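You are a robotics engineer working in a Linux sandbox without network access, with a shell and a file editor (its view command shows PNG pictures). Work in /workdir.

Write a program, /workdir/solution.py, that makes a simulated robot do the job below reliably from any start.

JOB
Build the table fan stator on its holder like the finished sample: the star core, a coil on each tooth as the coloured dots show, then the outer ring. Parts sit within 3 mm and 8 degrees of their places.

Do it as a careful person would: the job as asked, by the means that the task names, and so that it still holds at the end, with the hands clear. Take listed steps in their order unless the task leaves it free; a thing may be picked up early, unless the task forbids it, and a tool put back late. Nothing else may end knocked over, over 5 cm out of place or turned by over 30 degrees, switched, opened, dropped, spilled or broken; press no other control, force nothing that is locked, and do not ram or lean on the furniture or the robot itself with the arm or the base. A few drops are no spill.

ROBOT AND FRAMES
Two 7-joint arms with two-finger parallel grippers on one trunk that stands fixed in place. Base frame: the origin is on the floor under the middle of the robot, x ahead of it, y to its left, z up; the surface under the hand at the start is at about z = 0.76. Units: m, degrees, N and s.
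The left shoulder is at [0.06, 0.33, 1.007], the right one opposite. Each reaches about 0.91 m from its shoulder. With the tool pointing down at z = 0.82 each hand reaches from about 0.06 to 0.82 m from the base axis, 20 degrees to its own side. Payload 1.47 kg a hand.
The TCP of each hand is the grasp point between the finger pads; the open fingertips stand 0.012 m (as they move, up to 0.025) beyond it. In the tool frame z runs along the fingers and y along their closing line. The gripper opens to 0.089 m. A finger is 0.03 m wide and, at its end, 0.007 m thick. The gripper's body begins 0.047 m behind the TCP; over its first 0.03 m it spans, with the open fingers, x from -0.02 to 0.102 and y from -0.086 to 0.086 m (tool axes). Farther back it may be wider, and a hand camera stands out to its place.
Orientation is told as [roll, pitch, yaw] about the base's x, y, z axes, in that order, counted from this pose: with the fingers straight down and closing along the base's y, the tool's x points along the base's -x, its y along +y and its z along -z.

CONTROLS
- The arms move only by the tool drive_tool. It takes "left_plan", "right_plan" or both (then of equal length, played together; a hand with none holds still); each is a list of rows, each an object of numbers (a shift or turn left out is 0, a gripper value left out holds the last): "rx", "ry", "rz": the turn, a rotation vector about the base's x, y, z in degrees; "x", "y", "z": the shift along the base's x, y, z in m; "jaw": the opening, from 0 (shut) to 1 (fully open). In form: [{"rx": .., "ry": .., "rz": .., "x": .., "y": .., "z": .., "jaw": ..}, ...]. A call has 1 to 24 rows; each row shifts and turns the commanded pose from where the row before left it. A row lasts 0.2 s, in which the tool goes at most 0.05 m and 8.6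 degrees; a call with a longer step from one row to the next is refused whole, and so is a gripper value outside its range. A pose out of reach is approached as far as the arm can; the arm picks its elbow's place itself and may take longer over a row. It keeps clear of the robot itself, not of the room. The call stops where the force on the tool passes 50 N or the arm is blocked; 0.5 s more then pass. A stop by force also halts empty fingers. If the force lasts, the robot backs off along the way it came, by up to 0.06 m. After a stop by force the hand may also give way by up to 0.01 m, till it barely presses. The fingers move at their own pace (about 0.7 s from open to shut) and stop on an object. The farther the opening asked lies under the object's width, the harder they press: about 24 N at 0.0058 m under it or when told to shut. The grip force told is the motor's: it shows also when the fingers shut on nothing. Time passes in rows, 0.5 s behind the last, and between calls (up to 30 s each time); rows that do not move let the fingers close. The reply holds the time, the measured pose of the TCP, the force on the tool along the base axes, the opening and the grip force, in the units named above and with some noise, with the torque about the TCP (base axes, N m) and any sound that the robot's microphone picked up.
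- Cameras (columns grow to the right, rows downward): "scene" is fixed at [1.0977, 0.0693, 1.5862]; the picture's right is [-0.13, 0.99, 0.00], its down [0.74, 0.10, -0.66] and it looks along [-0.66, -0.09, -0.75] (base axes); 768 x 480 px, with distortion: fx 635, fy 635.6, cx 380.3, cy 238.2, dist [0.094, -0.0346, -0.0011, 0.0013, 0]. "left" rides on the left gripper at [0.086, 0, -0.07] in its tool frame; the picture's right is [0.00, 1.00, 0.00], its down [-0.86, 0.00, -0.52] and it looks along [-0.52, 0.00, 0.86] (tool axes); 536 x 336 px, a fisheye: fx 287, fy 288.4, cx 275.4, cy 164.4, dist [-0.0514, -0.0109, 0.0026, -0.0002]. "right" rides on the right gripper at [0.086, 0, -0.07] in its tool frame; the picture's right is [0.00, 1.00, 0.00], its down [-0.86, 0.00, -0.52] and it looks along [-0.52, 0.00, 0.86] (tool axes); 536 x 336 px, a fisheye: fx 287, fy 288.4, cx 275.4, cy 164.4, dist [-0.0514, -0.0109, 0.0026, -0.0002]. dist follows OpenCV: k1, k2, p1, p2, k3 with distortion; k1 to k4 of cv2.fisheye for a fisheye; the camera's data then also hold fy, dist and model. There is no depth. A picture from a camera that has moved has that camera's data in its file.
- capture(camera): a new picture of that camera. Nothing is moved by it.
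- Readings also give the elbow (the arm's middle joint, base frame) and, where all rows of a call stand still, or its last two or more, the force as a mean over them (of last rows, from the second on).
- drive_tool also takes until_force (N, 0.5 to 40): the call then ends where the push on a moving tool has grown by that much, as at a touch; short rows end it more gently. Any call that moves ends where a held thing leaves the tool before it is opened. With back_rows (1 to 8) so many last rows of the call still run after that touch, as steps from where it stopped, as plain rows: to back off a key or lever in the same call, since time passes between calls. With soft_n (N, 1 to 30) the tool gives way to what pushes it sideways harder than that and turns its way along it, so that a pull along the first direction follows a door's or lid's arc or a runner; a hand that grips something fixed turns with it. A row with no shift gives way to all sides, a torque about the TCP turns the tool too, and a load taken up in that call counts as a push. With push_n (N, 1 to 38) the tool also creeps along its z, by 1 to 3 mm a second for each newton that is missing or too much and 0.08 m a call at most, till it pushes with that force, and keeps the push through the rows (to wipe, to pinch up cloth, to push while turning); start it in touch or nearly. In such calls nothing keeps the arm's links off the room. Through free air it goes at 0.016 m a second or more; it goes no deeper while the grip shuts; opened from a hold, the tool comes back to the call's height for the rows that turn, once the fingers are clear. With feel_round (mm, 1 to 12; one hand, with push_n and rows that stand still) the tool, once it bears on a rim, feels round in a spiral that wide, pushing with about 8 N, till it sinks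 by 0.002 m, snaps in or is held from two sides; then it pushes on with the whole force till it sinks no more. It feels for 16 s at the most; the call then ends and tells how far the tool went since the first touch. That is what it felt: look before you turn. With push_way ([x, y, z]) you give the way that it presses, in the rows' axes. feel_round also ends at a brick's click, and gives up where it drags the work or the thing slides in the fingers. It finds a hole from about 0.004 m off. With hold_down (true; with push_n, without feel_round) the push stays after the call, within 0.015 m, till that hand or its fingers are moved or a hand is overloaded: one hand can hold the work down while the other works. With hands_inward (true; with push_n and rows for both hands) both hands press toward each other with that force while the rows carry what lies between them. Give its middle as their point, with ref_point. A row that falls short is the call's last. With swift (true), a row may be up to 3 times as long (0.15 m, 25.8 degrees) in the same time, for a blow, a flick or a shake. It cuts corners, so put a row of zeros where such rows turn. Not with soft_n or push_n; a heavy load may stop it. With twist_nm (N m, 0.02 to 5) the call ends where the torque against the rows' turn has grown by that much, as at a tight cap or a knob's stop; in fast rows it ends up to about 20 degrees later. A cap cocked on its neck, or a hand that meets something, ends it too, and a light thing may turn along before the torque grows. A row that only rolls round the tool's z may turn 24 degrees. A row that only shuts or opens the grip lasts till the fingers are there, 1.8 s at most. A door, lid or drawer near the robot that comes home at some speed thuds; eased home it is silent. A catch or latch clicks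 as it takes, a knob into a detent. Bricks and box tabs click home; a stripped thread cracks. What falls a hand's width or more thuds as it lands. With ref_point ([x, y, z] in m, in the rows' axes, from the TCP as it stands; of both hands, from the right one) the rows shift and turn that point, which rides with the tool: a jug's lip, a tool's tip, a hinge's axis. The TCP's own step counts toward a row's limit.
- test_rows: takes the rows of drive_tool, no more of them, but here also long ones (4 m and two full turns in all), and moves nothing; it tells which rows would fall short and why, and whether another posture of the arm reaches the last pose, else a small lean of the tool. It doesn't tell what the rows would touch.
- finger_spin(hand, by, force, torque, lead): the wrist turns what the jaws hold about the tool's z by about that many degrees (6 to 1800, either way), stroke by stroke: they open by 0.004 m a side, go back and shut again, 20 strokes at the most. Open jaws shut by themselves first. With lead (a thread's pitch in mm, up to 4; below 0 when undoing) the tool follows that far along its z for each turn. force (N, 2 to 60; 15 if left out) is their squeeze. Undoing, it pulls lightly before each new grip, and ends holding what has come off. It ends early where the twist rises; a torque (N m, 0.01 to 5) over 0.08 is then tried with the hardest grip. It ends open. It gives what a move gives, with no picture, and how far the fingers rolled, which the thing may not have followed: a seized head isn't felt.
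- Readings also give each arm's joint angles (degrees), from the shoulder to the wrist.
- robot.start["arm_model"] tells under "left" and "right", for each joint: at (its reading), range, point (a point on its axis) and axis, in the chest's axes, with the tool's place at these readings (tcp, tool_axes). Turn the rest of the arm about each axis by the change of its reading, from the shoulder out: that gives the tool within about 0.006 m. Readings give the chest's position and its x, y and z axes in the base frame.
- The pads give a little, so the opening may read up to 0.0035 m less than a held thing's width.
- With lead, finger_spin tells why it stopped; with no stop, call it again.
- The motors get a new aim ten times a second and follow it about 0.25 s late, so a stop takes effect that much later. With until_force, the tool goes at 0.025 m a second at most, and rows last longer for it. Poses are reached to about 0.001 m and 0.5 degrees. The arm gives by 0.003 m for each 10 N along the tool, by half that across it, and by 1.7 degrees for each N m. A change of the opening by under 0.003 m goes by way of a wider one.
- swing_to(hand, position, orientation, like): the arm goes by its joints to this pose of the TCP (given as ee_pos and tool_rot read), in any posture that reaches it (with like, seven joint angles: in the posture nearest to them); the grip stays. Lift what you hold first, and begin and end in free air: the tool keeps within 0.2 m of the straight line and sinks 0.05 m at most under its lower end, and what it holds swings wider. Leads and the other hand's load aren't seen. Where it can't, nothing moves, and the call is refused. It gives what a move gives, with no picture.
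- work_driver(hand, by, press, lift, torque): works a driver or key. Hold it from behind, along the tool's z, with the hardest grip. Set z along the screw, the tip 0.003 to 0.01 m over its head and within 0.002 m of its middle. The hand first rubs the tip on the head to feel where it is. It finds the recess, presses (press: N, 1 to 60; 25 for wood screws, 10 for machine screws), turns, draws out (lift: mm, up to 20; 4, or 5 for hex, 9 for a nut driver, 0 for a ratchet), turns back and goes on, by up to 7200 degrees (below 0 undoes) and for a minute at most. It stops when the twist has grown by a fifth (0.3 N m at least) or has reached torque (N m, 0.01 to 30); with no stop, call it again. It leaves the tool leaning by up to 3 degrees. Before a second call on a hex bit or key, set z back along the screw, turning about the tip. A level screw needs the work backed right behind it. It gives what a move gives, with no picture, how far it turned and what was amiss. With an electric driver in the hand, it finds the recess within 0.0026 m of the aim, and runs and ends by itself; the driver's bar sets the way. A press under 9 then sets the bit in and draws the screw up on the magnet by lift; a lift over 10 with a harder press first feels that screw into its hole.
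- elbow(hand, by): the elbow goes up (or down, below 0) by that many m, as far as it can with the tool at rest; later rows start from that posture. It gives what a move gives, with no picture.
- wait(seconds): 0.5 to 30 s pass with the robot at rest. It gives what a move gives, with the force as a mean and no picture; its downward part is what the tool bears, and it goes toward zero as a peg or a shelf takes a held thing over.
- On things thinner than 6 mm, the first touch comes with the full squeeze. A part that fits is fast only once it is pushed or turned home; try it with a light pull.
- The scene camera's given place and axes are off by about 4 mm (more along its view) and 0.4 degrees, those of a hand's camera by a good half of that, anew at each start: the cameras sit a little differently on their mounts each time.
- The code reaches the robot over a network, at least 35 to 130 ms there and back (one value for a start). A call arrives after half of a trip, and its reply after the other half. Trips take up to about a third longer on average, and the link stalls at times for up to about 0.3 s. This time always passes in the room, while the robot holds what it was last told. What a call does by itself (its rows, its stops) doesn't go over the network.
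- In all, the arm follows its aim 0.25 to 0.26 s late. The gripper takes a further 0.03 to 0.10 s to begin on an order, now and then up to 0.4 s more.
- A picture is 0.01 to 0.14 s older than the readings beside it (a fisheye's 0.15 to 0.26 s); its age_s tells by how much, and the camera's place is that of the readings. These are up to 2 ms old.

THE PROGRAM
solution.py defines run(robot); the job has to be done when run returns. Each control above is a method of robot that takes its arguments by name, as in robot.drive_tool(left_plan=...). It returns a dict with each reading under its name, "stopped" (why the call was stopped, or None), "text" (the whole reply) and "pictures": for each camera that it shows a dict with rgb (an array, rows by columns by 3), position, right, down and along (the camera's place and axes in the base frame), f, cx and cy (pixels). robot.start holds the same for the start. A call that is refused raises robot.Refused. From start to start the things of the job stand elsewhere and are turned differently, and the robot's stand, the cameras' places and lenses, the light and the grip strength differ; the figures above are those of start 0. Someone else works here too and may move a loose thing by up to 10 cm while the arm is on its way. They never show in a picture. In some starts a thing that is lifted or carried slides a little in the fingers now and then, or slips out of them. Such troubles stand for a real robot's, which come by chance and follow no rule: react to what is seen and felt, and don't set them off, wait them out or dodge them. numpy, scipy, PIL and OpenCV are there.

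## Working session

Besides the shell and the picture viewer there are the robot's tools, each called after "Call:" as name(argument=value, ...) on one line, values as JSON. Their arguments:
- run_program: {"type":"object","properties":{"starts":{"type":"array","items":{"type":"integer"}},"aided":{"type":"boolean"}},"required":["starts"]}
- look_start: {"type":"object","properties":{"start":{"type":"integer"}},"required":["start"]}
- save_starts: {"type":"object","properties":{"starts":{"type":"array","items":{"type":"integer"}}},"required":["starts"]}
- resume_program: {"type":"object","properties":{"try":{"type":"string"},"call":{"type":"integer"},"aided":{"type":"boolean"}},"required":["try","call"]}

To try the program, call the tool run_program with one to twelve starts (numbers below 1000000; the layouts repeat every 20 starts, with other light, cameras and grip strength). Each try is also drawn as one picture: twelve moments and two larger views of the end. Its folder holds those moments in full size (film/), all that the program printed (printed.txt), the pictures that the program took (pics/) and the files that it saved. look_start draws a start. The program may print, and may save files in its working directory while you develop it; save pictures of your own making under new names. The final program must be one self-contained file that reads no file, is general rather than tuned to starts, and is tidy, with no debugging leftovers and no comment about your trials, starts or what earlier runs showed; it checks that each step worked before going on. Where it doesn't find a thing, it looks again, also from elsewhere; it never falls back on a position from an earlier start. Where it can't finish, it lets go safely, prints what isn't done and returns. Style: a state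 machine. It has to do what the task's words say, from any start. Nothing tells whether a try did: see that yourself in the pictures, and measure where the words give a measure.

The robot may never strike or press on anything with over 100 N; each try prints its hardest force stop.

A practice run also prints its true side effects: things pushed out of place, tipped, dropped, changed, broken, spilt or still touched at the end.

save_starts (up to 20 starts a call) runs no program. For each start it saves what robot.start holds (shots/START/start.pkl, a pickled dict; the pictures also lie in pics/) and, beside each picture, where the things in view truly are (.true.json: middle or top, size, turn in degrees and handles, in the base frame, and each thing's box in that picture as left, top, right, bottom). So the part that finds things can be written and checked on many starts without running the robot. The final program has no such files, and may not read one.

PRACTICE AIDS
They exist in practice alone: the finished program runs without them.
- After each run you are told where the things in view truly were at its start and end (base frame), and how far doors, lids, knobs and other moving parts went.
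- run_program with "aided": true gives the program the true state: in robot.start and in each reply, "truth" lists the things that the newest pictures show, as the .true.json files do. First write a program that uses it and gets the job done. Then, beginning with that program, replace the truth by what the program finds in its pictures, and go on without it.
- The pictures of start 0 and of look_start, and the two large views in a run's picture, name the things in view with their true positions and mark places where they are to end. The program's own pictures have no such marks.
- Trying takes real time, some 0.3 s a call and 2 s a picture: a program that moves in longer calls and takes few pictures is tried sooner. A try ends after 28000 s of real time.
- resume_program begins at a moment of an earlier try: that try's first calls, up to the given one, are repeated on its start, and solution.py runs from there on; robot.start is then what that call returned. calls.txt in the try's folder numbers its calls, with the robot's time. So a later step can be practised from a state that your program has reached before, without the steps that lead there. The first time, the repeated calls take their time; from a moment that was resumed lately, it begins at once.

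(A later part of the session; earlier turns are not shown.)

View /workdir/v/a.png

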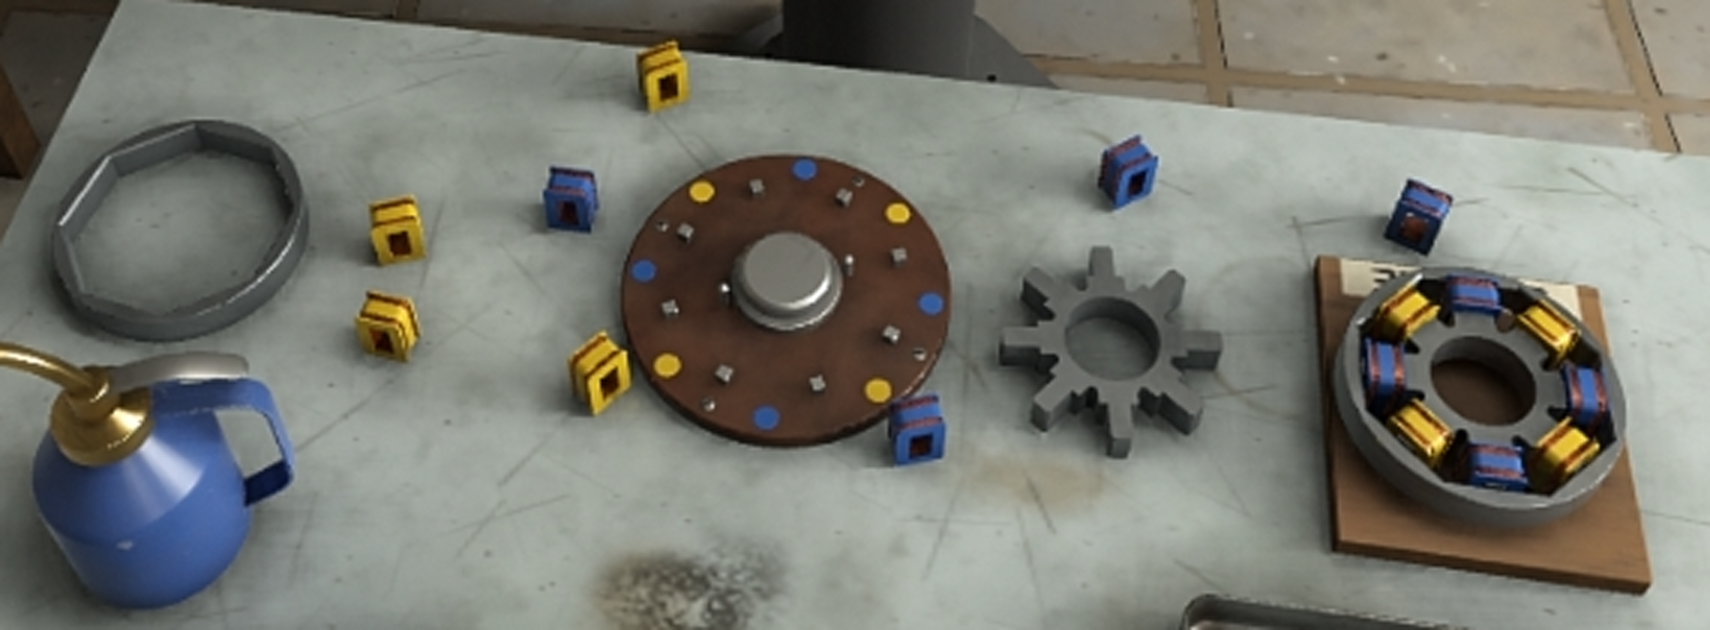

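View /workdir/v/m0.png

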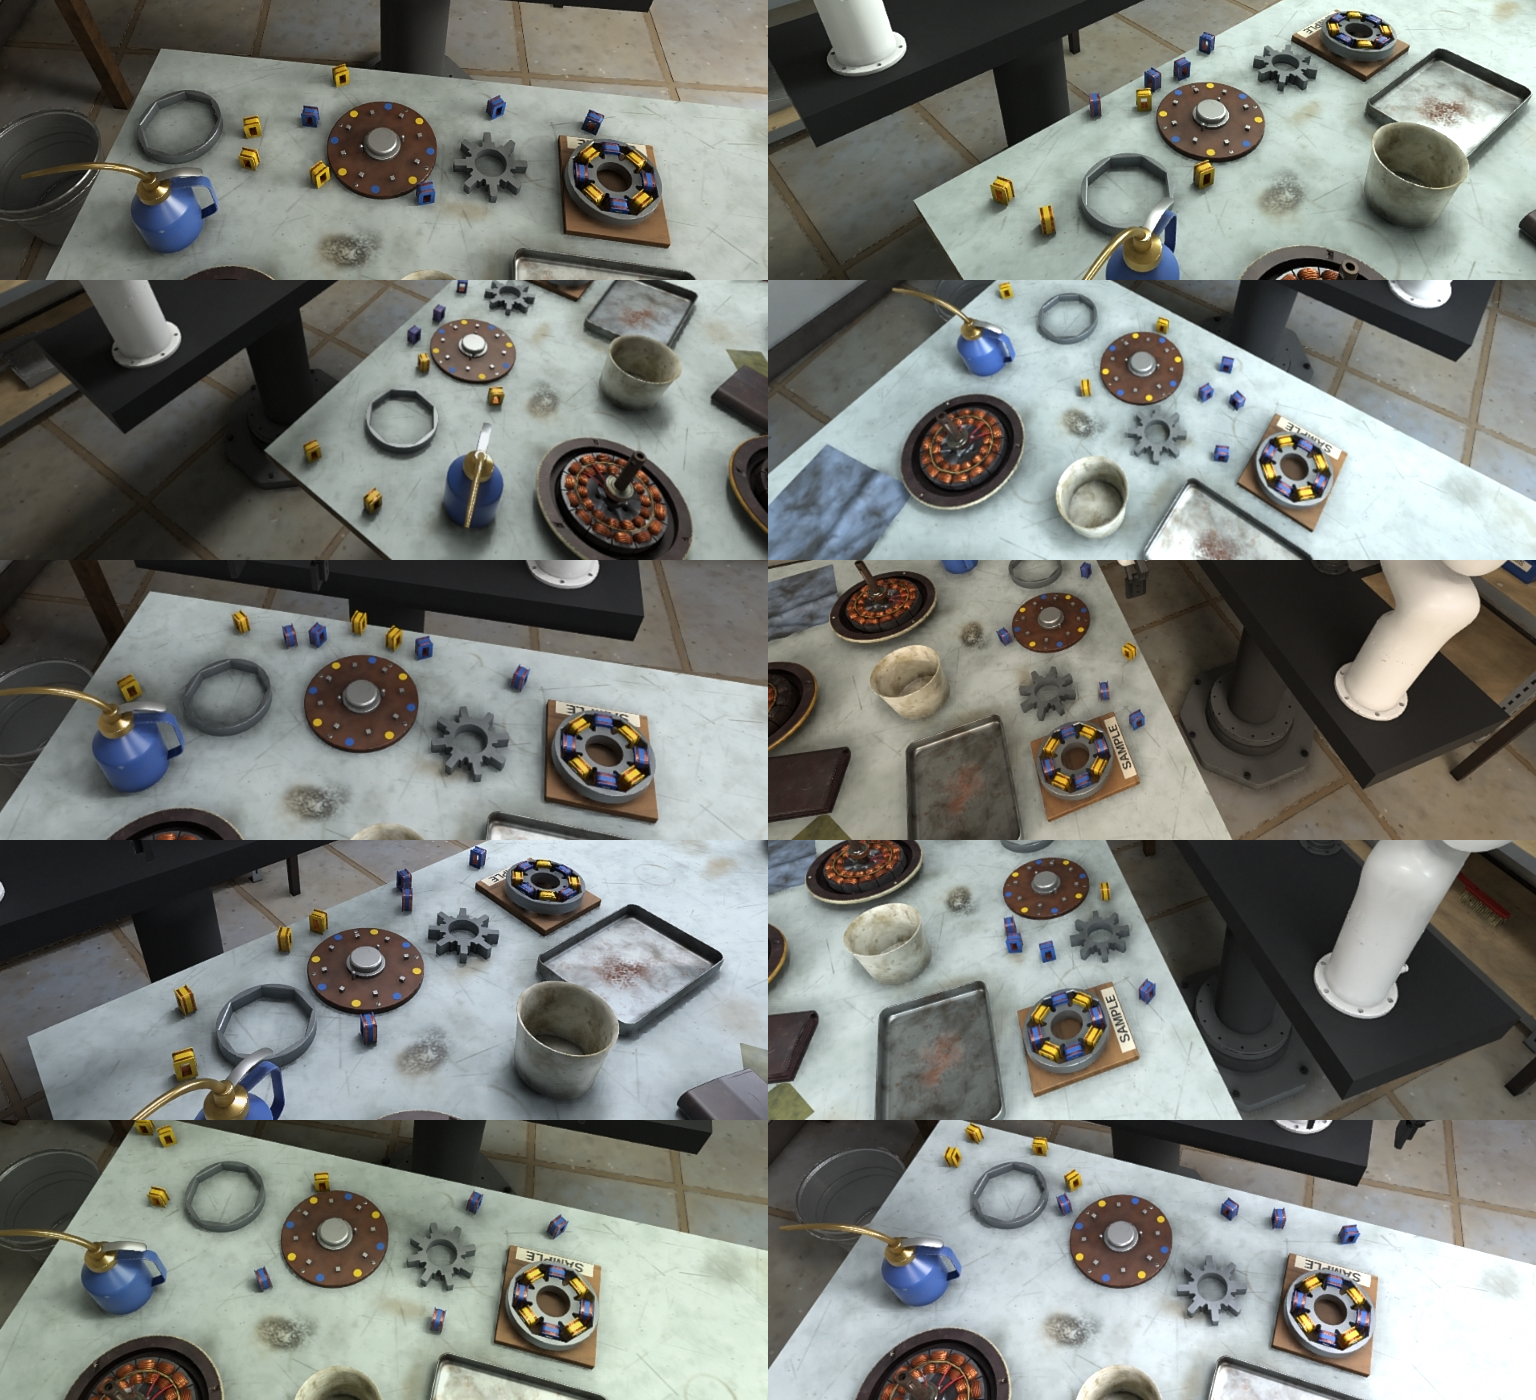

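View /workdir/v/m1.png

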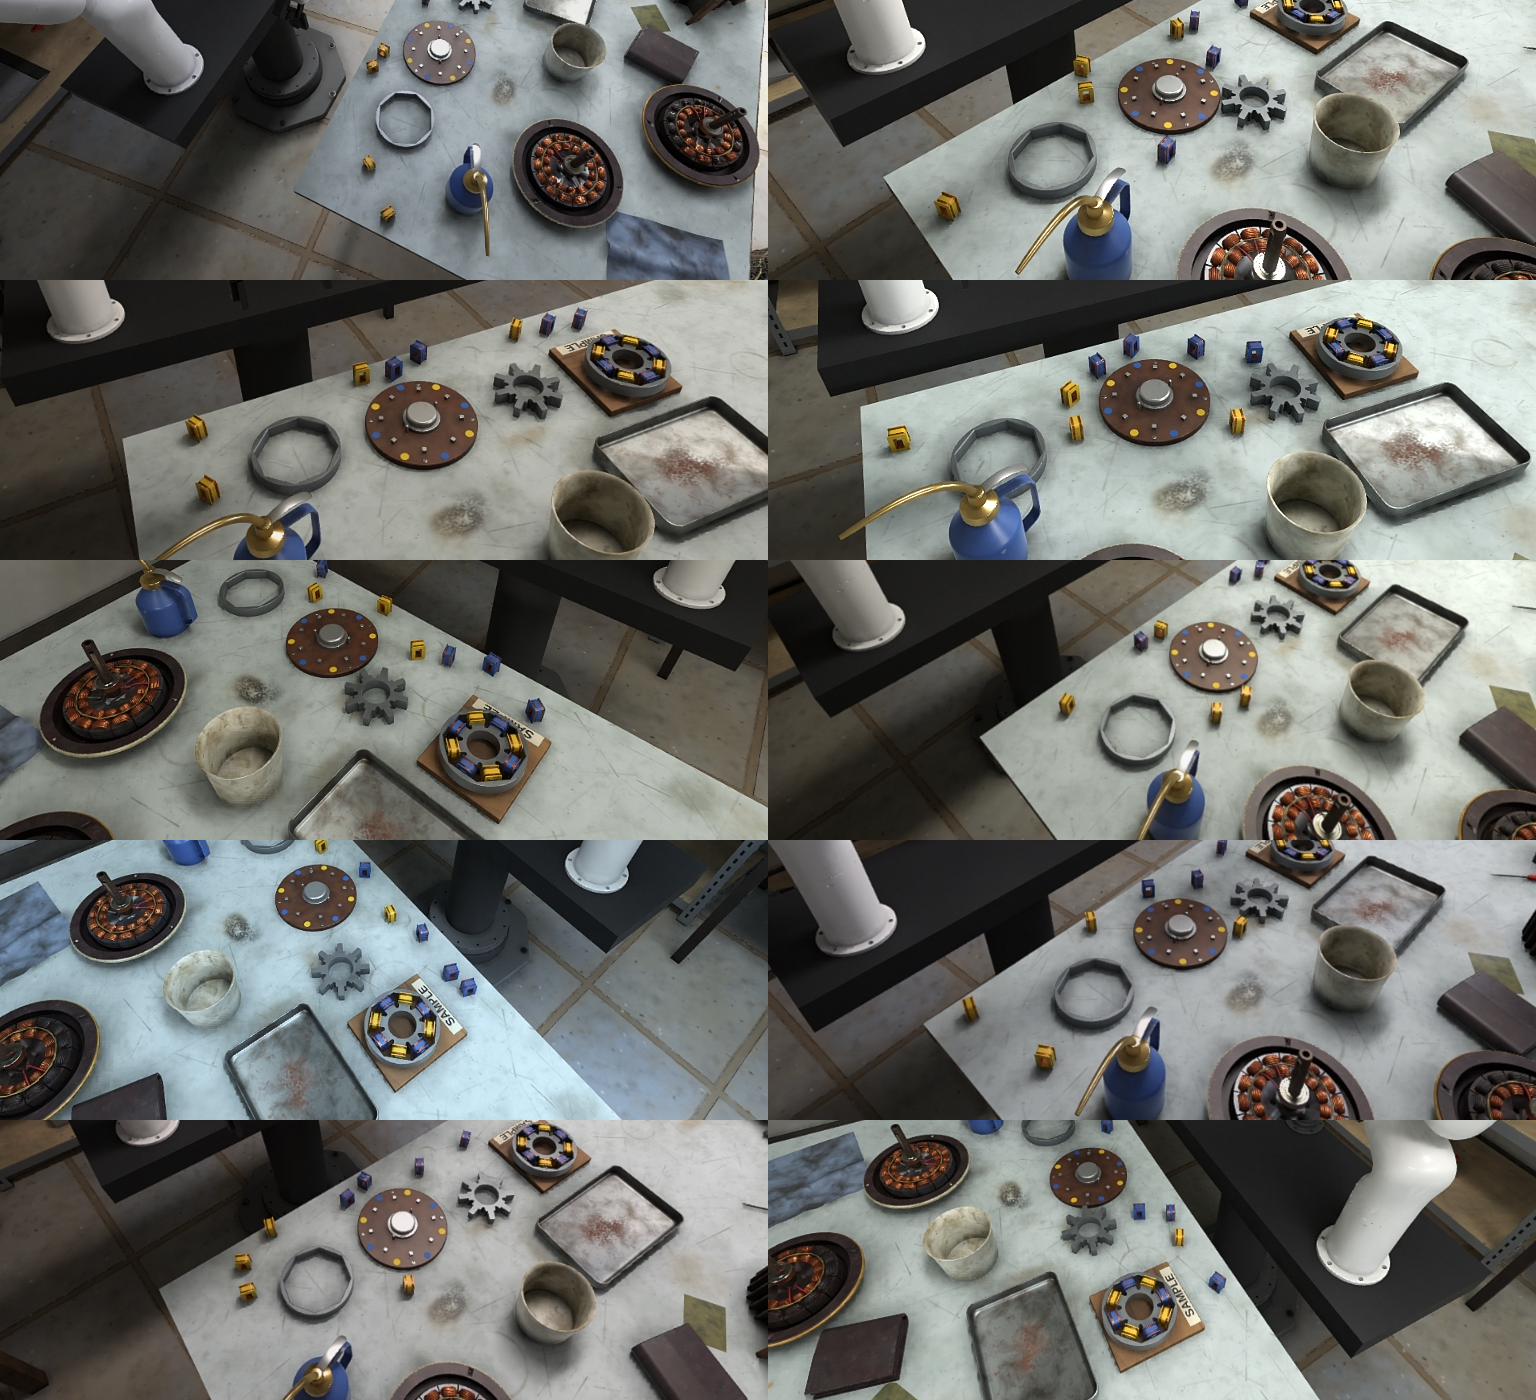

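```bash
cd /workdir; python3 -c "
import json,pickle,numpy as np
for i in range(20):
    th={}
    for c in ['scene','left','right']:
        for t in json.load(open(f'shots/{i}/pics/000_{c}.true.json'))['things']:
            th[(t['name'],tuple(t['centre']))]=t
    d=pickle.load(open(f'shots/{i}/start.pkl','rb'))
    print(i,'L',d['left_ee_pos'],d['left_tool_rot'],'R',d['right_ee_pos'],'chest',d['chest position'],d['chest axes'][0],'cam',d['pictures']['scene']['position'],d['pictures']['scene']['f'],d['pictures']['left']['f'],d['pictures']['left']['rgb'].shape)
    print('   ','; '.join(f\"{t['name'][:6]} {t['centre'][0]:.3f},{t['centre'][1]:.3f},{t['centre'][2]:.3f} {t['yaw']:.0f}\" for t in th.values()))
    print('   ',set((t['name'][-4:],tuple(t['size']),t['tilt']) for t in th.values()))
"
```

```text
0 L [0.4285, 0.1751, 1.0166] [0.0, 0.0, 0.0] R [0.4214, -0.191, 1.0772] chest [0.0001, 0.0, 1.0069] [1.0, 0.0004, 0.0] cam [1.0977 0.0693 1.5862] 635.0 287.0 (336, 536, 3)
    star c 0.603,0.159,0.770 -83; blue c 0.662,0.071,0.776 -160; blue c 0.557,-0.115,0.776 178; blue c 0.502,0.166,0.776 36; blue c 0.511,0.309,0.776 -23; yellow 0.472,-0.083,0.776 -148; yellow 0.653,-0.081,0.776 52; yellow 0.587,-0.198,0.776 -159; yellow 0.641,-0.187,0.776 -7; outer  0.594,-0.308,0.770 -101; finish 0.615,0.322,0.790 -90; oil ca 0.755,-0.290,0.853 110
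    {('ring', (0.121, 0.121, 0.02), 0), ('ator', (0.122, 0.122, 0.033), 0), (' can', (0.186, 0.078, 0.186), 0), ('core', (0.104, 0.104, 0.02), 0), ('coil', (0.016, 0.023, 0.033), 0)}
1 L [0.3671, 0.1363, 1.086] [0.0, 0.0, 0.0] R [0.3687, -0.1315, 1.0791] chest [0.0, 0.0001, 1.0069] [1.0, 0.0004, 0.0] cam [ 1.0104 -0.4867  1.3908] 576.7 287.0 (336, 536, 3)
    star c 0.586,0.181,0.770 -102; blue c 0.461,-0.121,0.776 60; blue c 0.459,0.123,0.776 -73; blue c 0.484,0.040,0.776 -8; blue c 0.474,-0.015,0.776 95; yellow 0.592,-0.289,0.776 -114; yellow 0.516,-0.309,0.776 118; yellow 0.501,-0.057,0.776 146; yellow 0.667,-0.090,0.776 166; outer  0.620,-0.185,0.770 -81; finish 0.624,0.325,0.790 -90
    {('ring', (0.121, 0.121, 0.02), 0), ('ator', (0.122, 0.122, 0.033), 0), ('coil', (0.016, 0.023, 0.033), 0), ('core', (0.104, 0.104, 0.02), 0)}
2 L [0.3978, 0.2366, 1.0815] [0.0, -0.1, 0.1] R [0.4468, -0.1207, 1.0287] chest [-0.0001, 0.0001, 1.0069] [1.0, 0.0004, 0.0] cam [ 0.8635 -0.5578  1.4655] 481.1 287.0 (336, 536, 3)
    star c 0.571,0.230,0.770 -109; blue c 0.485,0.002,0.776 176; blue c 0.476,0.192,0.776 119; blue c 0.502,0.389,0.776 84; blue c 0.488,0.084,0.776 -178; yellow 0.541,-0.045,0.776 -126; yellow 0.511,-0.308,0.776 -22; yellow 0.638,-0.309,0.776 170; yellow 0.684,-0.029,0.776 133; outer  0.583,-0.166,0.770 -145; oil ca 0.755,-0.240,0.853 110; finish 0.624,0.375,0.790 -90
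    {('ring', (0.121, 0.121, 0.02), 0), ('ator', (0.122, 0.122, 0.033), 0), (' can', (0.186, 0.078, 0.186), 0), ('core', (0.104, 0.104, 0.02), 0), ('coil', (0.016, 0.023, 0.033), 0)}
3 L [0.3845, 0.0737, 1.0948] [0.0, 0.0, 0.0] R [0.3698, -0.2779, 1.0794] chest [-0.0001, 0.0, 1.0071] [1.0, 0.0004, 0.0] cam [1.003  0.2478 1.5996] 493.4 287.0 (336, 536, 3)
    star c 0.692,0.053,0.770 -103; blue c 0.662,0.165,0.776 -153; blue c 0.500,0.088,0.776 -162; blue c 0.557,0.140,0.776 162; blue c 0.575,0.085,0.776 -115; yellow 0.692,-0.107,0.776 133; yellow 0.602,-0.398,0.776 54; yellow 0.491,-0.066,0.776 14; yellow 0.510,-0.412,0.776 -97; outer  0.581,-0.244,0.770 -53; finish 0.624,0.275,0.790 -90
    {('ring', (0.121, 0.121, 0.02), 0), ('ator', (0.122, 0.122, 0.033), 0), ('coil', (0.016, 0.023, 0.033), 0), ('core', (0.104, 0.104, 0.02), 0)}
4 L [0.3822, 0.2614, 1.1134] [0.0, 0.0, 0.0] R [0.4616, -0.0367, 1.0265] chest [-0.0001, 0.0001, 1.0068] [1.0, 0.0004, 0.0] cam [0.9639 0.1873 1.5272] 635.0 287.0 (336, 536, 3)
    star c 0.480,0.209,0.770 108; blue c 0.352,-0.084,0.776 -57; blue c 0.334,0.123,0.776 -150; blue c 0.341,-0.042,0.776 -113; blue c 0.361,0.269,0.776 -111; yellow 0.304,0.015,0.776 -100; yellow 0.340,-0.168,0.776 141; yellow 0.491,-0.277,0.776 -128; yellow 0.324,0.075,0.776 -115; outer  0.473,-0.138,0.770 -95; oil ca 0.605,-0.240,0.853 110; finish 0.474,0.375,0.790 -90; rewoun 0.750,-0.100,0.837 160; plasti 0.700,0.140,0.803 90; rewoun 0.750,-0.100,0.778 160; parts  0.650,0.350,0.772 90
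    {('ring', (0.121, 0.121, 0.02), 0), ('ator', (0.122, 0.122, 0.033), 0), (' can', (0.186, 0.078, 0.186), 0), ('core', (0.104, 0.104, 0.02), 0), ('ator', (0.135, 0.135, 0.145), 0), ('tray', (0.22, 0.15, 0.025), 0), (' tub', (0.108, 0.105, 0.087), 0), ('over', (0.2, 0.2, 0.036), 0), ('coil', (0.016, 0.023, 0.033), 0)}
5 L [0.4751, 0.1185, 1.0219] [0.0, 0.0, 0.0] R [0.4297, -0.3173, 1.02] chest [-0.0, -0.0, 1.0071] [1.0, 0.0004, 0.0] cam [0.6358 0.6165 1.5086] 447.7 287.0 (336, 536, 3)
    star c 0.639,0.124,0.770 -73; blue c 0.689,-0.034,0.776 -157; blue c 0.478,-0.164,0.776 -47; blue c 0.540,0.165,0.776 168; blue c 0.505,0.242,0.776 -81; yellow 0.568,-0.370,0.776 -174; yellow 0.519,-0.389,0.776 49; yellow 0.465,0.097,0.776 -150; yellow 0.617,-0.380,0.776 -154; outer  0.585,-0.223,0.770 -93; finish 0.624,0.275,0.790 -90; oil ca 0.755,-0.340,0.853 110; parts  0.800,0.250,0.772 90; plasti 0.850,0.040,0.803 90
    {('ring', (0.121, 0.121, 0.02), 0), ('ator', (0.122, 0.122, 0.033), 0), (' can', (0.186, 0.078, 0.186), 0), ('core', (0.104, 0.104, 0.02), 0), ('tray', (0.22, 0.15, 0.025), 0), (' tub', (0.108, 0.105, 0.087), 0), ('coil', (0.016, 0.023, 0.033), 0)}
6 L [0.4668, 0.3272, 1.0519] [0.0, 0.0, 0.0] R [0.5196, -0.0833, 1.016] chest [0.0, 0.0, 1.0071] [1.0, 0.0004, 0.0] cam [ 1.099  -0.2468  1.3605] 597.0 287.0 (336, 536, 3)
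    star c 0.621,0.256,0.770 -42; blue c 0.688,0.036,0.776 -112; blue c 0.488,0.412,0.776 -75; blue c 0.512,0.235,0.776 52; blue c 0.468,0.263,0.776 -100; yellow 0.512,-0.128,0.776 -87; yellow 0.482,0.031,0.776 -130; yellow 0.477,0.092,0.776 -61; yellow 0.607,-0.165,0.776 -15; outer  0.604,-0.060,0.770 -177; oil ca 0.755,-0.190,0.853 110; finish 0.624,0.425,0.790 -90; rewoun 0.900,-0.050,0.837 160; parts  0.800,0.400,0.772 90; rewoun 0.900,-0.050,0.778 160
    {('ring', (0.121, 0.121, 0.02), 0), ('ator', (0.122, 0.122, 0.033), 0), (' can', (0.186, 0.078, 0.186), 0), ('core', (0.104, 0.104, 0.02), 0), ('ator', (0.135, 0.135, 0.145), 0), ('tray', (0.22, 0.15, 0.025), 0), ('over', (0.2, 0.2, 0.036), 0), ('coil', (0.016, 0.023, 0.033), 0)}
7 L [0.3742, 0.115, 1.069] [0.0, 0.0, 0.0] R [0.398, -0.2359, 1.0988] chest [-0.0, 0.0002, 1.007] [1.0, 0.0004, 0.0] cam [0.5401 0.6676 1.4423] 495.1 287.0 (336, 536, 3)
    star c 0.429,0.109,0.770 173; blue c 0.571,0.039,0.776 176; blue c 0.392,0.249,0.776 124; blue c 0.522,0.117,0.776 88; blue c 0.570,0.079,0.776 75; yellow 0.379,-0.193,0.776 125; yellow 0.404,-0.256,0.776 -166; yellow 0.390,0.014,0.776 170; yellow 0.516,-0.344,0.776 131; outer  0.492,-0.229,0.770 -89; finish 0.524,0.275,0.790 -90; oil ca 0.655,-0.340,0.853 110
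    {('ring', (0.121, 0.121, 0.02), 0), ('ator', (0.122, 0.122, 0.033), 0), (' can', (0.186, 0.078, 0.186), 0), ('core', (0.104, 0.104, 0.02), 0), ('coil', (0.016, 0.023, 0.033), 0)}
8 L [0.4389, 0.1467, 1.0429] [0.0, 0.0, 0.0] R [0.3756, -0.2702, 1.0772] chest [-0.0001, 0.0001, 1.0069] [1.0, 0.0004, 0.0] cam [0.9763 0.0829 1.6299] 635.0 287.0 (336, 536, 3)
    star c 0.532,0.064,0.770 -154; blue c 0.431,0.095,0.776 75; blue c 0.440,0.223,0.776 -128; blue c 0.637,-0.176,0.776 132; blue c 0.632,0.079,0.776 89; yellow 0.457,-0.147,0.776 21; yellow 0.549,-0.384,0.776 -178; yellow 0.425,-0.470,0.776 14; yellow 0.436,-0.425,0.776 42; outer  0.517,-0.287,0.770 -84; finish 0.574,0.225,0.790 -90; parts  0.750,0.200,0.772 90; oil ca 0.705,-0.390,0.853 110
    {('ring', (0.121, 0.121, 0.02), 0), ('ator', (0.122, 0.122, 0.033), 0), (' can', (0.186, 0.078, 0.186), 0), ('core', (0.104, 0.104, 0.02), 0), ('tray', (0.22, 0.15, 0.025), 0), ('coil', (0.016, 0.023, 0.033), 0)}
9 L [0.38, 0.3752, 1.086] [0.0, 0.0, 0.1] R [0.4628, -0.0031, 1.1102] chest [-0.0001, 0.0, 1.0069] [1.0, 0.0004, 0.0] cam [0.8591 0.2831 1.6149] 596.3 287.0 (336, 536, 3)
    star c 0.482,0.259,0.770 -116; blue c 0.412,-0.007,0.776 137; blue c 0.341,0.254,0.776 154; blue c 0.331,0.441,0.776 -155; blue c 0.335,0.332,0.776 -72; yellow 0.315,-0.093,0.776 10; yellow 0.364,-0.011,0.776 57; yellow 0.380,-0.228,0.776 -82; yellow 0.322,-0.216,0.776 169; outer  0.417,-0.102,0.770 -91; finish 0.474,0.425,0.790 -90; oil ca 0.605,-0.190,0.853 110; parts  0.650,0.400,0.772 90; rewoun 0.750,-0.050,0.837 160; plasti 0.700,0.190,0.803 90; rewoun 0.750,-0.050,0.778 160
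    {('ring', (0.121, 0.121, 0.02), 0), ('ator', (0.122, 0.122, 0.033), 0), (' can', (0.186, 0.078, 0.186), 0), ('core', (0.104, 0.104, 0.02), 0), ('ator', (0.135, 0.135, 0.145), 0), ('tray', (0.22, 0.15, 0.025), 0), (' tub', (0.108, 0.105, 0.087), 0), ('over', (0.2, 0.2, 0.036), 0), ('coil', (0.016, 0.023, 0.033), 0)}
10 L [0.383, 0.0812, 1.0589] [0.0, 0.0, 0.0] R [0.4072, -0.2197, 1.0913] chest [-0.0001, -0.0, 1.007] [1.0, 0.0004, 0.0] cam [ 0.6691 -0.5401  1.6639] 445.2 287.0 (336, 536, 3)
    star c 0.608,0.131,0.770 73; blue c 0.495,0.110,0.776 58; blue c 0.510,0.068,0.776 -173; blue c 0.511,0.312,0.776 -53; blue c 0.492,0.167,0.776 -98; yellow 0.476,-0.105,0.776 84; yellow 0.555,-0.346,0.776 -120; yellow 0.471,-0.153,0.776 137; yellow 0.626,-0.413,0.776 147; outer  0.583,-0.231,0.770 66; finish 0.624,0.275,0.790 -89
    {('ring', (0.121, 0.121, 0.02), 0), ('ator', (0.122, 0.122, 0.033), 0), ('coil', (0.016, 0.023, 0.033), 0), ('core', (0.104, 0.104, 0.02), 0)}
11 L [0.3774, 0.1046, 1.0818] [0.0, 0.0, 0.0] R [0.4037, -0.226, 1.0935] chest [-0.0001, -0.0003, 1.0068] [1.0, 0.0004, 0.0] cam [ 0.9619 -0.5221  1.4227] 581.6 287.0 (336, 536, 3)
    star c 0.594,0.034,0.770 -27; blue c 0.400,0.230,0.776 -105; blue c 0.578,-0.138,0.776 13; blue c 0.484,0.060,0.776 -163; blue c 0.392,0.108,0.776 -140; yellow 0.409,-0.154,0.776 -30; yellow 0.355,-0.121,0.776 -60; yellow 0.456,-0.411,0.776 116; yellow 0.388,0.068,0.776 74; outer  0.478,-0.265,0.770 157; finish 0.524,0.275,0.790 -90; oil ca 0.655,-0.340,0.853 110
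    {('ring', (0.121, 0.121, 0.02), 0), ('ator', (0.122, 0.122, 0.033), 0), (' can', (0.186, 0.078, 0.186), 0), ('core', (0.104, 0.104, 0.02), 0), ('coil', (0.016, 0.023, 0.033), 0)}
12 L [0.3499, 0.3029, 1.104] [0.0, 0.0, 0.0] R [0.5197, -0.0733, 1.0478] chest [0.0001, 0.0002, 1.0071] [1.0, 0.0004, 0.0] cam [ 1.0868 -0.2015  1.4539] 625.7 287.0 (336, 536, 3)
    star c 0.550,0.276,0.770 174; blue c 0.412,0.159,0.776 116; blue c 0.446,0.451,0.776 36; blue c 0.431,0.106,0.776 -161; blue c 0.436,0.392,0.776 31; yellow 0.426,0.335,0.776 -137; yellow 0.541,-0.207,0.776 -57; yellow 0.422,0.055,0.776 -6; yellow 0.429,-0.201,0.776 120; outer  0.526,-0.085,0.770 4; oil ca 0.705,-0.190,0.853 110; finish 0.579,0.432,0.790 -90; rewoun 0.850,-0.050,0.837 160; rewoun 0.850,-0.050,0.778 160
    {('ring', (0.121, 0.121, 0.02), 0), ('ator', (0.122, 0.122, 0.033), 0), (' can', (0.186, 0.078, 0.186), 0), ('core', (0.104, 0.104, 0.02), 0), ('ator', (0.135, 0.135, 0.145), 0), ('over', (0.2, 0.2, 0.036), 0), ('coil', (0.016, 0.023, 0.033), 0)}
13 L [0.411, 0.2126, 1.0669] [0.0, 0.0, 0.1] R [0.4288, -0.175, 1.0461] chest [0.0, 0.0, 1.007] [1.0, 0.0004, 0.0] cam [ 1.0169 -0.2356  1.4486] 619.8 287.0 (336, 536, 3)
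    star c 0.499,0.183,0.770 85; blue c 0.328,0.005,0.776 38; blue c 0.413,0.179,0.776 162; blue c 0.352,-0.060,0.776 -74; blue c 0.369,0.100,0.776 -69; yellow 0.394,-0.114,0.776 -149; yellow 0.529,0.089,0.776 75; yellow 0.459,-0.124,0.776 85; yellow 0.388,-0.350,0.776 -7; outer  0.465,-0.232,0.770 -88; oil ca 0.605,-0.290,0.853 110; finish 0.474,0.325,0.790 -90; parts  0.650,0.300,0.772 90; rewoun 0.750,-0.150,0.837 160; plasti 0.700,0.090,0.803 90; rewoun 0.750,-0.150,0.778 160
    {('ring', (0.121, 0.121, 0.02), 0), ('ator', (0.122, 0.122, 0.033), 0), (' can', (0.186, 0.078, 0.186), 0), ('core', (0.104, 0.104, 0.02), 0), ('ator', (0.135, 0.135, 0.145), 0), ('tray', (0.22, 0.15, 0.025), 0), (' tub', (0.108, 0.105, 0.087), 0), ('over', (0.2, 0.2, 0.036), 0), ('coil', (0.016, 0.023, 0.033), 0)}
14 L [0.4292, 0.1732, 1.0509] [0.0, 0.0, 0.0] R [0.362, -0.1496, 1.0819] chest [0.0, -0.0001, 1.007] [1.0, 0.0004, 0.0] cam [1.0763 0.3788 1.4316] 514.7 287.0 (336, 536, 3)
    star c 0.687,0.041,0.770 112; blue c 0.556,0.248,0.776 -37; blue c 0.517,0.151,0.776 175; blue c 0.512,-0.250,0.776 -62; blue c 0.547,0.086,0.776 104; yellow 0.570,0.037,0.776 49; yellow 0.518,-0.079,0.776 -173; yellow 0.575,-0.207,0.776 85; yellow 0.560,-0.411,0.776 -150; outer  0.647,-0.308,0.770 -92; finish 0.674,0.225,0.790 -90
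    {('ring', (0.121, 0.121, 0.02), 0), ('ator', (0.122, 0.122, 0.033), 0), ('coil', (0.016, 0.023, 0.033), 0), ('core', (0.104, 0.104, 0.02), 0)}
15 L [0.3833, 0.2595, 1.1134] [0.0, 0.0, 0.0] R [0.3783, -0.1009, 1.0963] chest [-0.0, 0.0001, 1.007] [1.0, 0.0, 0.0] cam [ 0.9241 -0.3883  1.4766] 480.3 287.0 (336, 536, 3)
    star c 0.615,0.265,0.770 -88; blue c 0.481,0.296,0.776 5; blue c 0.480,0.018,0.776 87; blue c 0.505,0.348,0.776 -143; blue c 0.484,0.397,0.776 -79; yellow 0.679,0.004,0.776 -138; yellow 0.497,-0.167,0.776 25; yellow 0.485,0.065,0.776 110; yellow 0.692,0.065,0.776 32; outer  0.609,-0.107,0.770 -101; finish 0.624,0.425,0.790 -90
    {('ring', (0.121, 0.121, 0.02), 0), ('ator', (0.122, 0.122, 0.033), 0), ('coil', (0.016, 0.023, 0.033), 0), ('core', (0.104, 0.104, 0.02), 0)}
16 L [0.4152, 0.2046, 1.0773] [0.0, -0.1, 0.0] R [0.3859, -0.0677, 1.0832] chest [0.0001, -0.0001, 1.0071] [1.0, 0.0, 0.0] cam [0.8331 0.5956 1.5452] 479.9 287.0 (336, 536, 3)
    star c 0.644,0.223,0.770 -77; blue c 0.489,0.344,0.776 -113; blue c 0.476,0.060,0.776 50; blue c 0.484,0.384,0.776 69; blue c 0.477,0.251,0.776 158; yellow 0.512,-0.055,0.776 97; yellow 0.500,0.181,0.776 165; yellow 0.490,-0.305,0.776 148; yellow 0.612,-0.305,0.776 -34; outer  0.581,-0.165,0.770 6; finish 0.624,0.375,0.790 -90
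    {('ring', (0.121, 0.121, 0.02), 0), ('ator', (0.122, 0.122, 0.033), 0), ('coil', (0.016, 0.023, 0.033), 0), ('core', (0.104, 0.104, 0.02), 0)}
17 L [0.4168, 0.3003, 1.0124] [0.0, 0.0, 0.0] R [0.381, -0.0903, 1.1105] chest [-0.0001, 0.0, 1.0069] [1.0, 0.0, 0.0] cam [ 0.8994 -0.4524  1.4326] 531.3 287.0 (336, 536, 3)
    star c 0.543,0.209,0.770 177; blue c 0.394,0.287,0.776 -157; blue c 0.379,0.083,0.776 143; blue c 0.427,0.169,0.776 62; blue c 0.388,0.383,0.776 169; yellow 0.369,-0.050,0.776 -121; yellow 0.562,0.124,0.776 -172; yellow 0.379,-0.293,0.776 -109; yellow 0.523,-0.264,0.776 123; outer  0.484,-0.142,0.770 -19; finish 0.524,0.375,0.790 -90; parts  0.700,0.350,0.772 90; oil ca 0.655,-0.240,0.853 110; plasti 0.750,0.140,0.803 90
    {('ring', (0.121, 0.121, 0.02), 0), ('ator', (0.122, 0.122, 0.033), 0), (' can', (0.186, 0.078, 0.186), 0), ('core', (0.104, 0.104, 0.02), 0), ('tray', (0.22, 0.15, 0.025), 0), (' tub', (0.108, 0.105, 0.087), 0), ('coil', (0.016, 0.023, 0.033), 0)}
18 L [0.4175, 0.2, 1.0667] [0.0, 0.0, 0.0] R [0.423, -0.1882, 1.0231] chest [-0.0, 0.0001, 1.0071] [1.0, 0.0004, 0.0] cam [ 0.9292 -0.338   1.5914] 507.4 287.0 (336, 536, 3)
    star c 0.634,0.114,0.770 -76; blue c 0.508,0.054,0.776 -124; blue c 0.473,-0.052,0.776 -68; blue c 0.486,-0.101,0.776 8; blue c 0.509,0.172,0.776 34; yellow 0.541,-0.333,0.776 -17; yellow 0.457,-0.246,0.776 -108; yellow 0.489,-0.316,0.776 -29; yellow 0.687,-0.111,0.776 61; outer  0.590,-0.230,0.770 -103; finish 0.623,0.269,0.790 -90; oil ca 0.755,-0.340,0.853 110
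    {('ring', (0.121, 0.121, 0.02), 0), ('ator', (0.122, 0.122, 0.033), 0), (' can', (0.186, 0.078, 0.186), 0), ('core', (0.104, 0.104, 0.02), 0), ('coil', (0.016, 0.023, 0.033), 0)}
19 L [0.3889, 0.0467, 1.091] [0.0, 0.0, 0.1] R [0.4598, -0.3261, 1.0063] chest [-0.0001, -0.0002, 1.0068] [1.0, 0.0004, 0.0] cam [0.6076 0.5754 1.5034] 450.7 287.0 (336, 536, 3)
    star c 0.489,0.082,0.770 124; blue c 0.333,0.120,0.776 -23; blue c 0.348,-0.167,0.776 -142; blue c 0.330,0.285,0.776 22; blue c 0.386,0.090,0.776 66; yellow 0.345,0.177,0.776 152; yellow 0.331,-0.379,0.776 2; yellow 0.326,-0.299,0.776 150; yellow 0.342,-0.215,0.776 -158; outer  0.468,-0.236,0.770 -86; oil ca 0.605,-0.340,0.853 110; rewoun 0.750,-0.200,0.837 160; finish 0.474,0.275,0.790 -90; rewoun 0.750,-0.200,0.778 160; plasti 0.700,0.040,0.803 90
    {('ring', (0.121, 0.121, 0.02), 0), ('ator', (0.122, 0.122, 0.033), 0), (' can', (0.186, 0.078, 0.186), 0), ('core', (0.104, 0.104, 0.02), 0), ('ator', (0.135, 0.135, 0.145), 0), (' tub', (0.108, 0.105, 0.087), 0), ('over', (0.2, 0.2, 0.036), 0), ('coil', (0.016, 0.023, 0.033), 0)}
```

Call:
look_start(start=4)

```text
time_s: 0.0
left_ee_pos: [0.3822, 0.2614, 1.1134]
left_tool_rot: [0.0, 0.0, 0.0]
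left_wrist_force: [0.3, 0.4, -1.4]
left_torque: [-0.01, 0.0, 0.02]
left_width: 0.0887
left_gripper_force: 0.0
left_joint angles: [47.1, -31.7, -24.5, 118.8, -12.6, 90.5, -154.1]
left_elbow: [0.0001, 0.4269, 1.2819]
right_ee_pos: [0.4616, -0.0367, 1.0265]
right_tool_rot: [0.0, 0.0, 0.0]
right_wrist_force: [0.4, 0.1, -0.4]
right_torque: [-0.02, -0.02, 0.01]
right_width: 0.0887
right_gripper_force: 0.0
right_joint angles: [27.6, 3.6, 8.8, 102.9, -0.6, 73.5, -143.4]
right_elbow: [0.1201, -0.2904, 1.2943]
chest position: [-0.0001, 0.0001, 1.0068]
chest axes: [[1.0, 0.0004, 0.0], [-0.0004, 1.0, 0.0], [0.0, 0.0, 1.0]]
pictures: runs/002_start4/pics/000_scene.png, runs/002_start4/pics/000_right.png, runs/002_start4/pics/000_left.png
```

View /workdir/runs/002_start4/pics/000_scene.png

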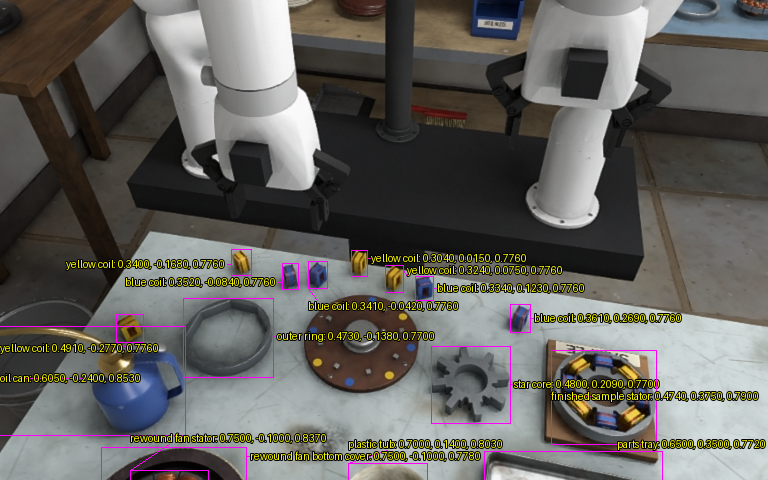

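```bash
cd /workdir; cat > cam.py <<'E'
import numpy as np, cv2, json
class Cam:
    def __init__(s,d):
        s.p=np.array(d['position'],float); s.R=np.array([d['right'],d['down'],d['along']],float)
        u,_,vt=np.linalg.svd(s.R); s.R=u@vt
        s.f=d['f']; s.fy=d.get('fy',s.f); s.cx=d['cx']; s.cy=d['cy']; s.k=np.array(d.get('dist',[0]*5),float); s.model=d.get('model')
        s.rgb=d.get('rgb')
    def proj(s,P):
        P=np.asarray(P,float); q=(P-s.p)@s.R.T
        if s.model=='fisheye':
            r=np.hypot(q[...,0],q[...,1]); th=np.arctan2(r,q[...,2]); t2=th*th;k=s.k
            td=th*(1+t2*(k[0]+t2*(k[1]+t2*(k[2]+t2*k[3])))); sc=td/np.maximum(r,1e-12)
            x=q[...,0]*sc;y=q[...,1]*sc
        else:
            a=q[...,0]/q[...,2];b=q[...,1]/q[...,2];r2=a*a+b*b;k=s.k
            m=1+r2*(k[0]+r2*(k[1]+r2*k[4]))
            x=a*m+2*k[2]*a*b+k[3]*(r2+2*a*a); y=b*m+k[2]*(r2+2*b*b)+2*k[3]*a*b
        return np.stack([s.f*x+s.cx,s.fy*y+s.cy],-1)
    def ray(s,uv):
        uv=np.asarray(uv,float); sh=uv.shape[:-1]
        K=np.array([[s.f,0,s.cx],[0,s.fy,s.cy],[0,0,1]])
        if s.model=='fisheye': n=cv2.fisheye.undistortPoints(uv.reshape(-1,1,2),K,s.k[:4])
        else: n=cv2.undistortPoints(uv.reshape(-1,1,2),K,s.k)
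        n=n.reshape(-1,2); d=np.c_[n,np.ones(len(n))]@s.R
        return (d/np.linalg.norm(d,axis=1,keepdims=True)).reshape(sh+(3,))
    def hit(s,uv,z):
        d=s.ray(uv); return s.p+d*((z-s.p[2])/d[...,2])[...,None]
    def ortho(s,c,z,half,res):
        n=int(round(2*half/res)); g=(np.arange(n)-(n-1)/2)*res
        X,Y=np.meshgrid(g,g,indexing='ij')
        P=np.stack([c[0]+X,c[1]+Y,np.full_like(X,z)],-1); uv=s.proj(P).astype(np.float32)
        return cv2.remap(s.rgb,uv[...,0],uv[...,1],cv2.INTER_CUBIC)
def load(path):
    d=json.load(open(path[:-4]+'.json')); d['rgb']=cv2.imread(path)[...,::-1].copy(); return Cam(d)
def save(name,im): cv2.imwrite(name,np.ascontiguousarray(im[...,::-1]))
E
python3 -c "
from cam import *
out=[]
for i in range(20):
    c=load(f'shots/{i}/pics/000_scene.png')
    th=json.load(open(f'shots/{i}/pics/000_scene.true.json'))['things']
    s=[t for t in th if 'sample' in t['name']][0]['centre']
    h=(round((s[0]-0.024)/0.05)*0.05-0.02,round((s[1]-0.325)/0.05)*0.05)
    out.append(c.ortho(h,0.768,0.11,0.0007))
save('v/a.png',np.vstack([np.hstack(out[5*j:5*j+5]) for j in range(4)]))
"
```

```text
(no output)
```

View /workdir/v/a.png

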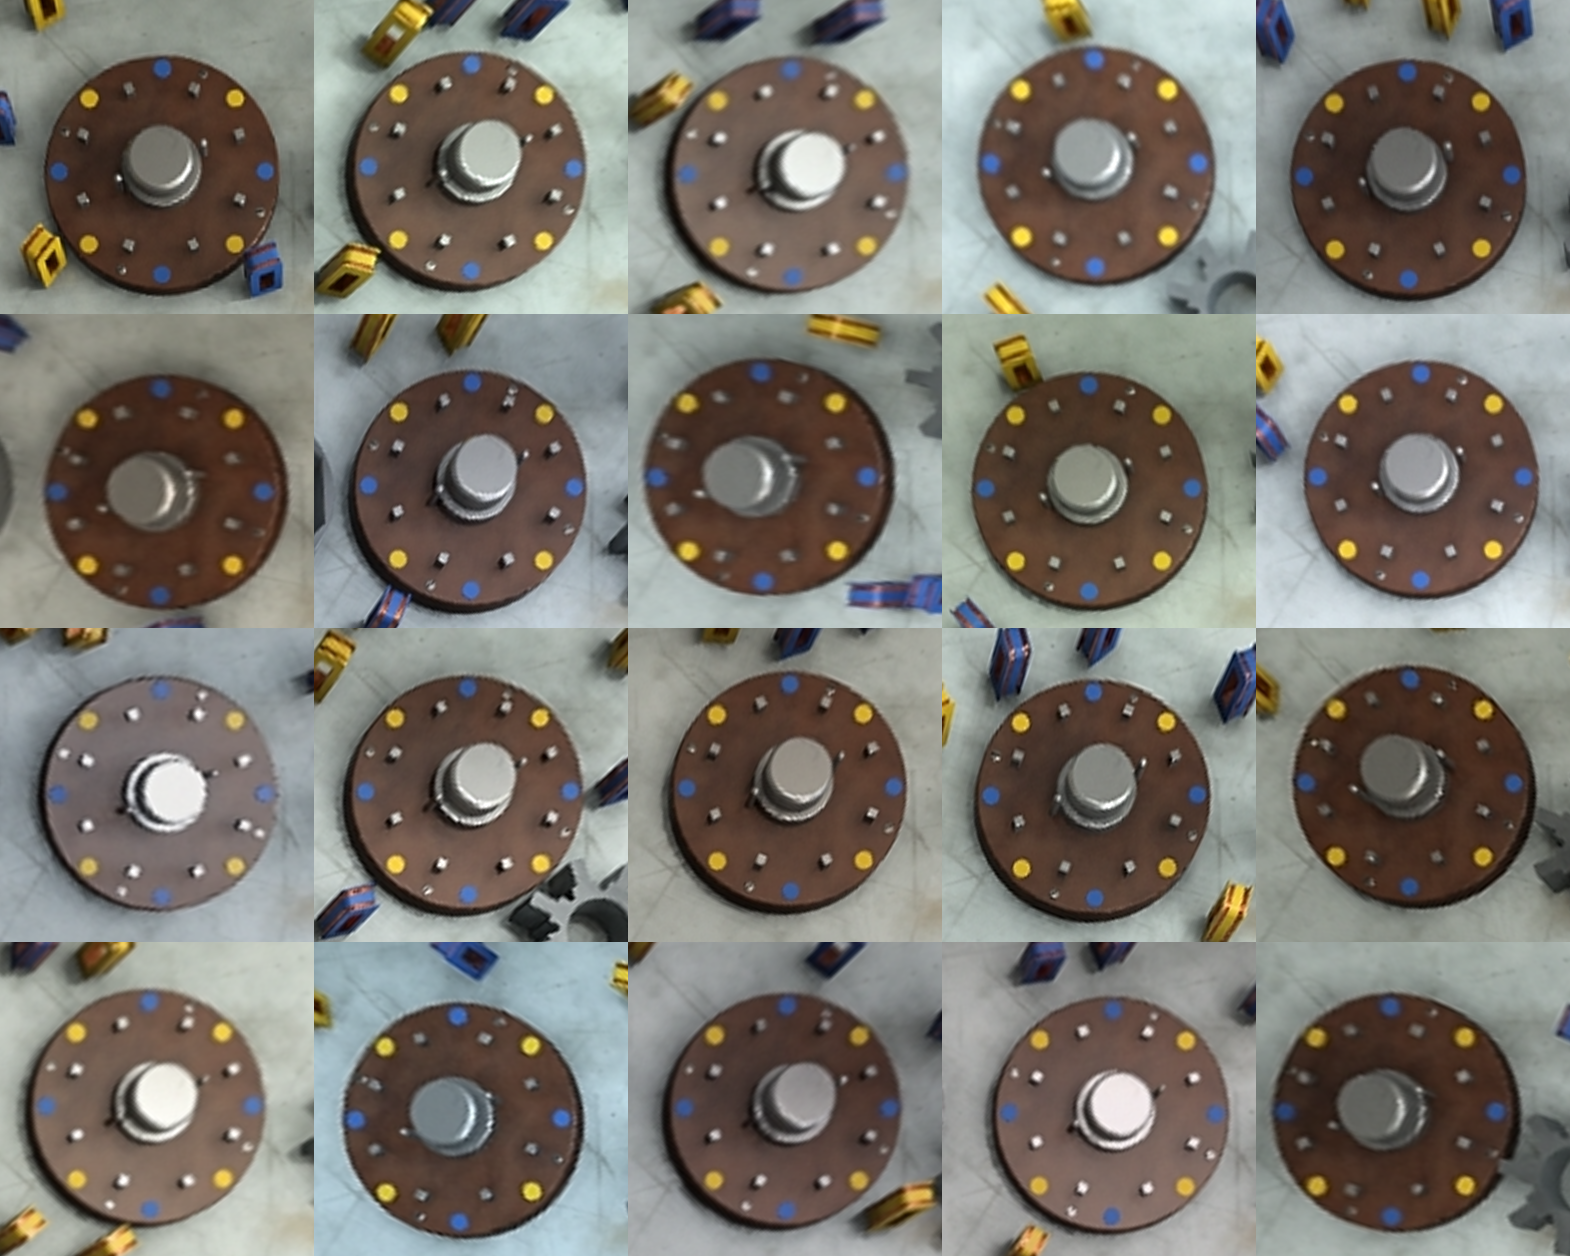

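```bash
cd /workdir; cat > lib0.py <<'E'
import numpy as np, pickle
from scipy.spatial.transform import Rotation as Rot
R0=np.diag([-1.,1,-1])
def rot(rpy): return Rot.from_euler('xyz',rpy,degrees=True).as_matrix()
class B:
    def __init__(s,robot):
        s.r=robot; s.last=robot.start; s.n=0; s.log=[]
    def pos(s,h): return np.array(s.last[h+'_ee_pos'])
    def R(s,h): return rot(s.last[h+'_tool_rot'])
    def drive(s,**k):
        s.last=s.r.drive_tool(**k); return s.last
    def move(s,h,p,rpy=None,jaw=None,step=0.04,R=None,**k):
        d=np.array(p)-s.pos(h)
        if rpy is not None: R=rot(rpy)
        rv=np.zeros(3) if R is None else Rot.from_matrix(R@s.R(h).T).as_rotvec(degrees=True)
        n=int(max(1,np.ceil(np.linalg.norm(d)/step),np.ceil(np.linalg.norm(rv)/8.4)))
        row=dict(x=d[0]/n,y=d[1]/n,z=d[2]/n,rx=rv[0]/n,ry=rv[1]/n,rz=rv[2]/n)
        if jaw is not None: row['jaw']=jaw
        while n>0:
            m=min(n,24); n-=m
            s.drive(**{h+'_plan':[row]*m},**k)
            if s.last['stopped']: break
        print('move',h,np.round(p,4),rpy,'->',s.last[h+'_ee_pos'],s.last[h+'_tool_rot'],s.last[h+'_wrist_force'],s.last[h+'_width'],s.last['stopped'],list(s.last.get('pictures',{})),s.last['time_s'])
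    def snap(s,c,name):
        r=s.r.capture(camera=c); s.last={**s.last,**r}
        pickle.dump(r,open(f'{name}.pkl','wb')); return r
E
cat lib0.py > solution.py; cat >> solution.py <<'E'
def run(robot):
    b=B(robot)
    H=np.array([0.588,0.004,0.78])
    def view(h,T,yaw,pitch,dist,name):
        R=rot([0,0,yaw])@rot([0,pitch,0])
        camp=R@R0@np.array([0.086,0,-0.07]); al=R@R0@np.array([-0.516,0,0.856])
        p=np.array(T)-al*dist-camp
        b.move(h,p,R=R); b.r.wait(seconds=0.5); r=b.snap(h,name)
    b.move('right',[0.4,-0.35,1.05])
    view('left',H,0,0,0.25,'h0')
    print(b.last['text'])
    view('left',H,0,0,0.22,'h1')
    view('left',H,-45,0,0.22,'h2')
    view('left',H,-90,0,0.22,'h3')
    view('left',H,45,0,0.22,'h4')
    view('left',H,0,25,0.19,'h5')
    view('left',H,0,-25,0.27,'h6')
    C=[0.603,0.159,0.78]
    view('left',C,0,25,0.19,'c0')
    view('left',C,0,0,0.21,'c1')
    S=[0.615,0.322,0.80]
    view('left',S,0,25,0.19,'s0')
    view('left',S,0,0,0.21,'s1')
    K=[0.502,0.166,0.78]
    view('left',K,36,0,0.195,'k0')
    view('left',K,-54,0,0.195,'k1')
    b.move('left',[0.4,0.3,1.05],[0,0,0])
    G=[0.594,-0.308,0.78]
    view('right',G,0,25,0.19,'g0')
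    view('right',G,0,0,0.21,'g1')
E
```

```text
(no output)
```

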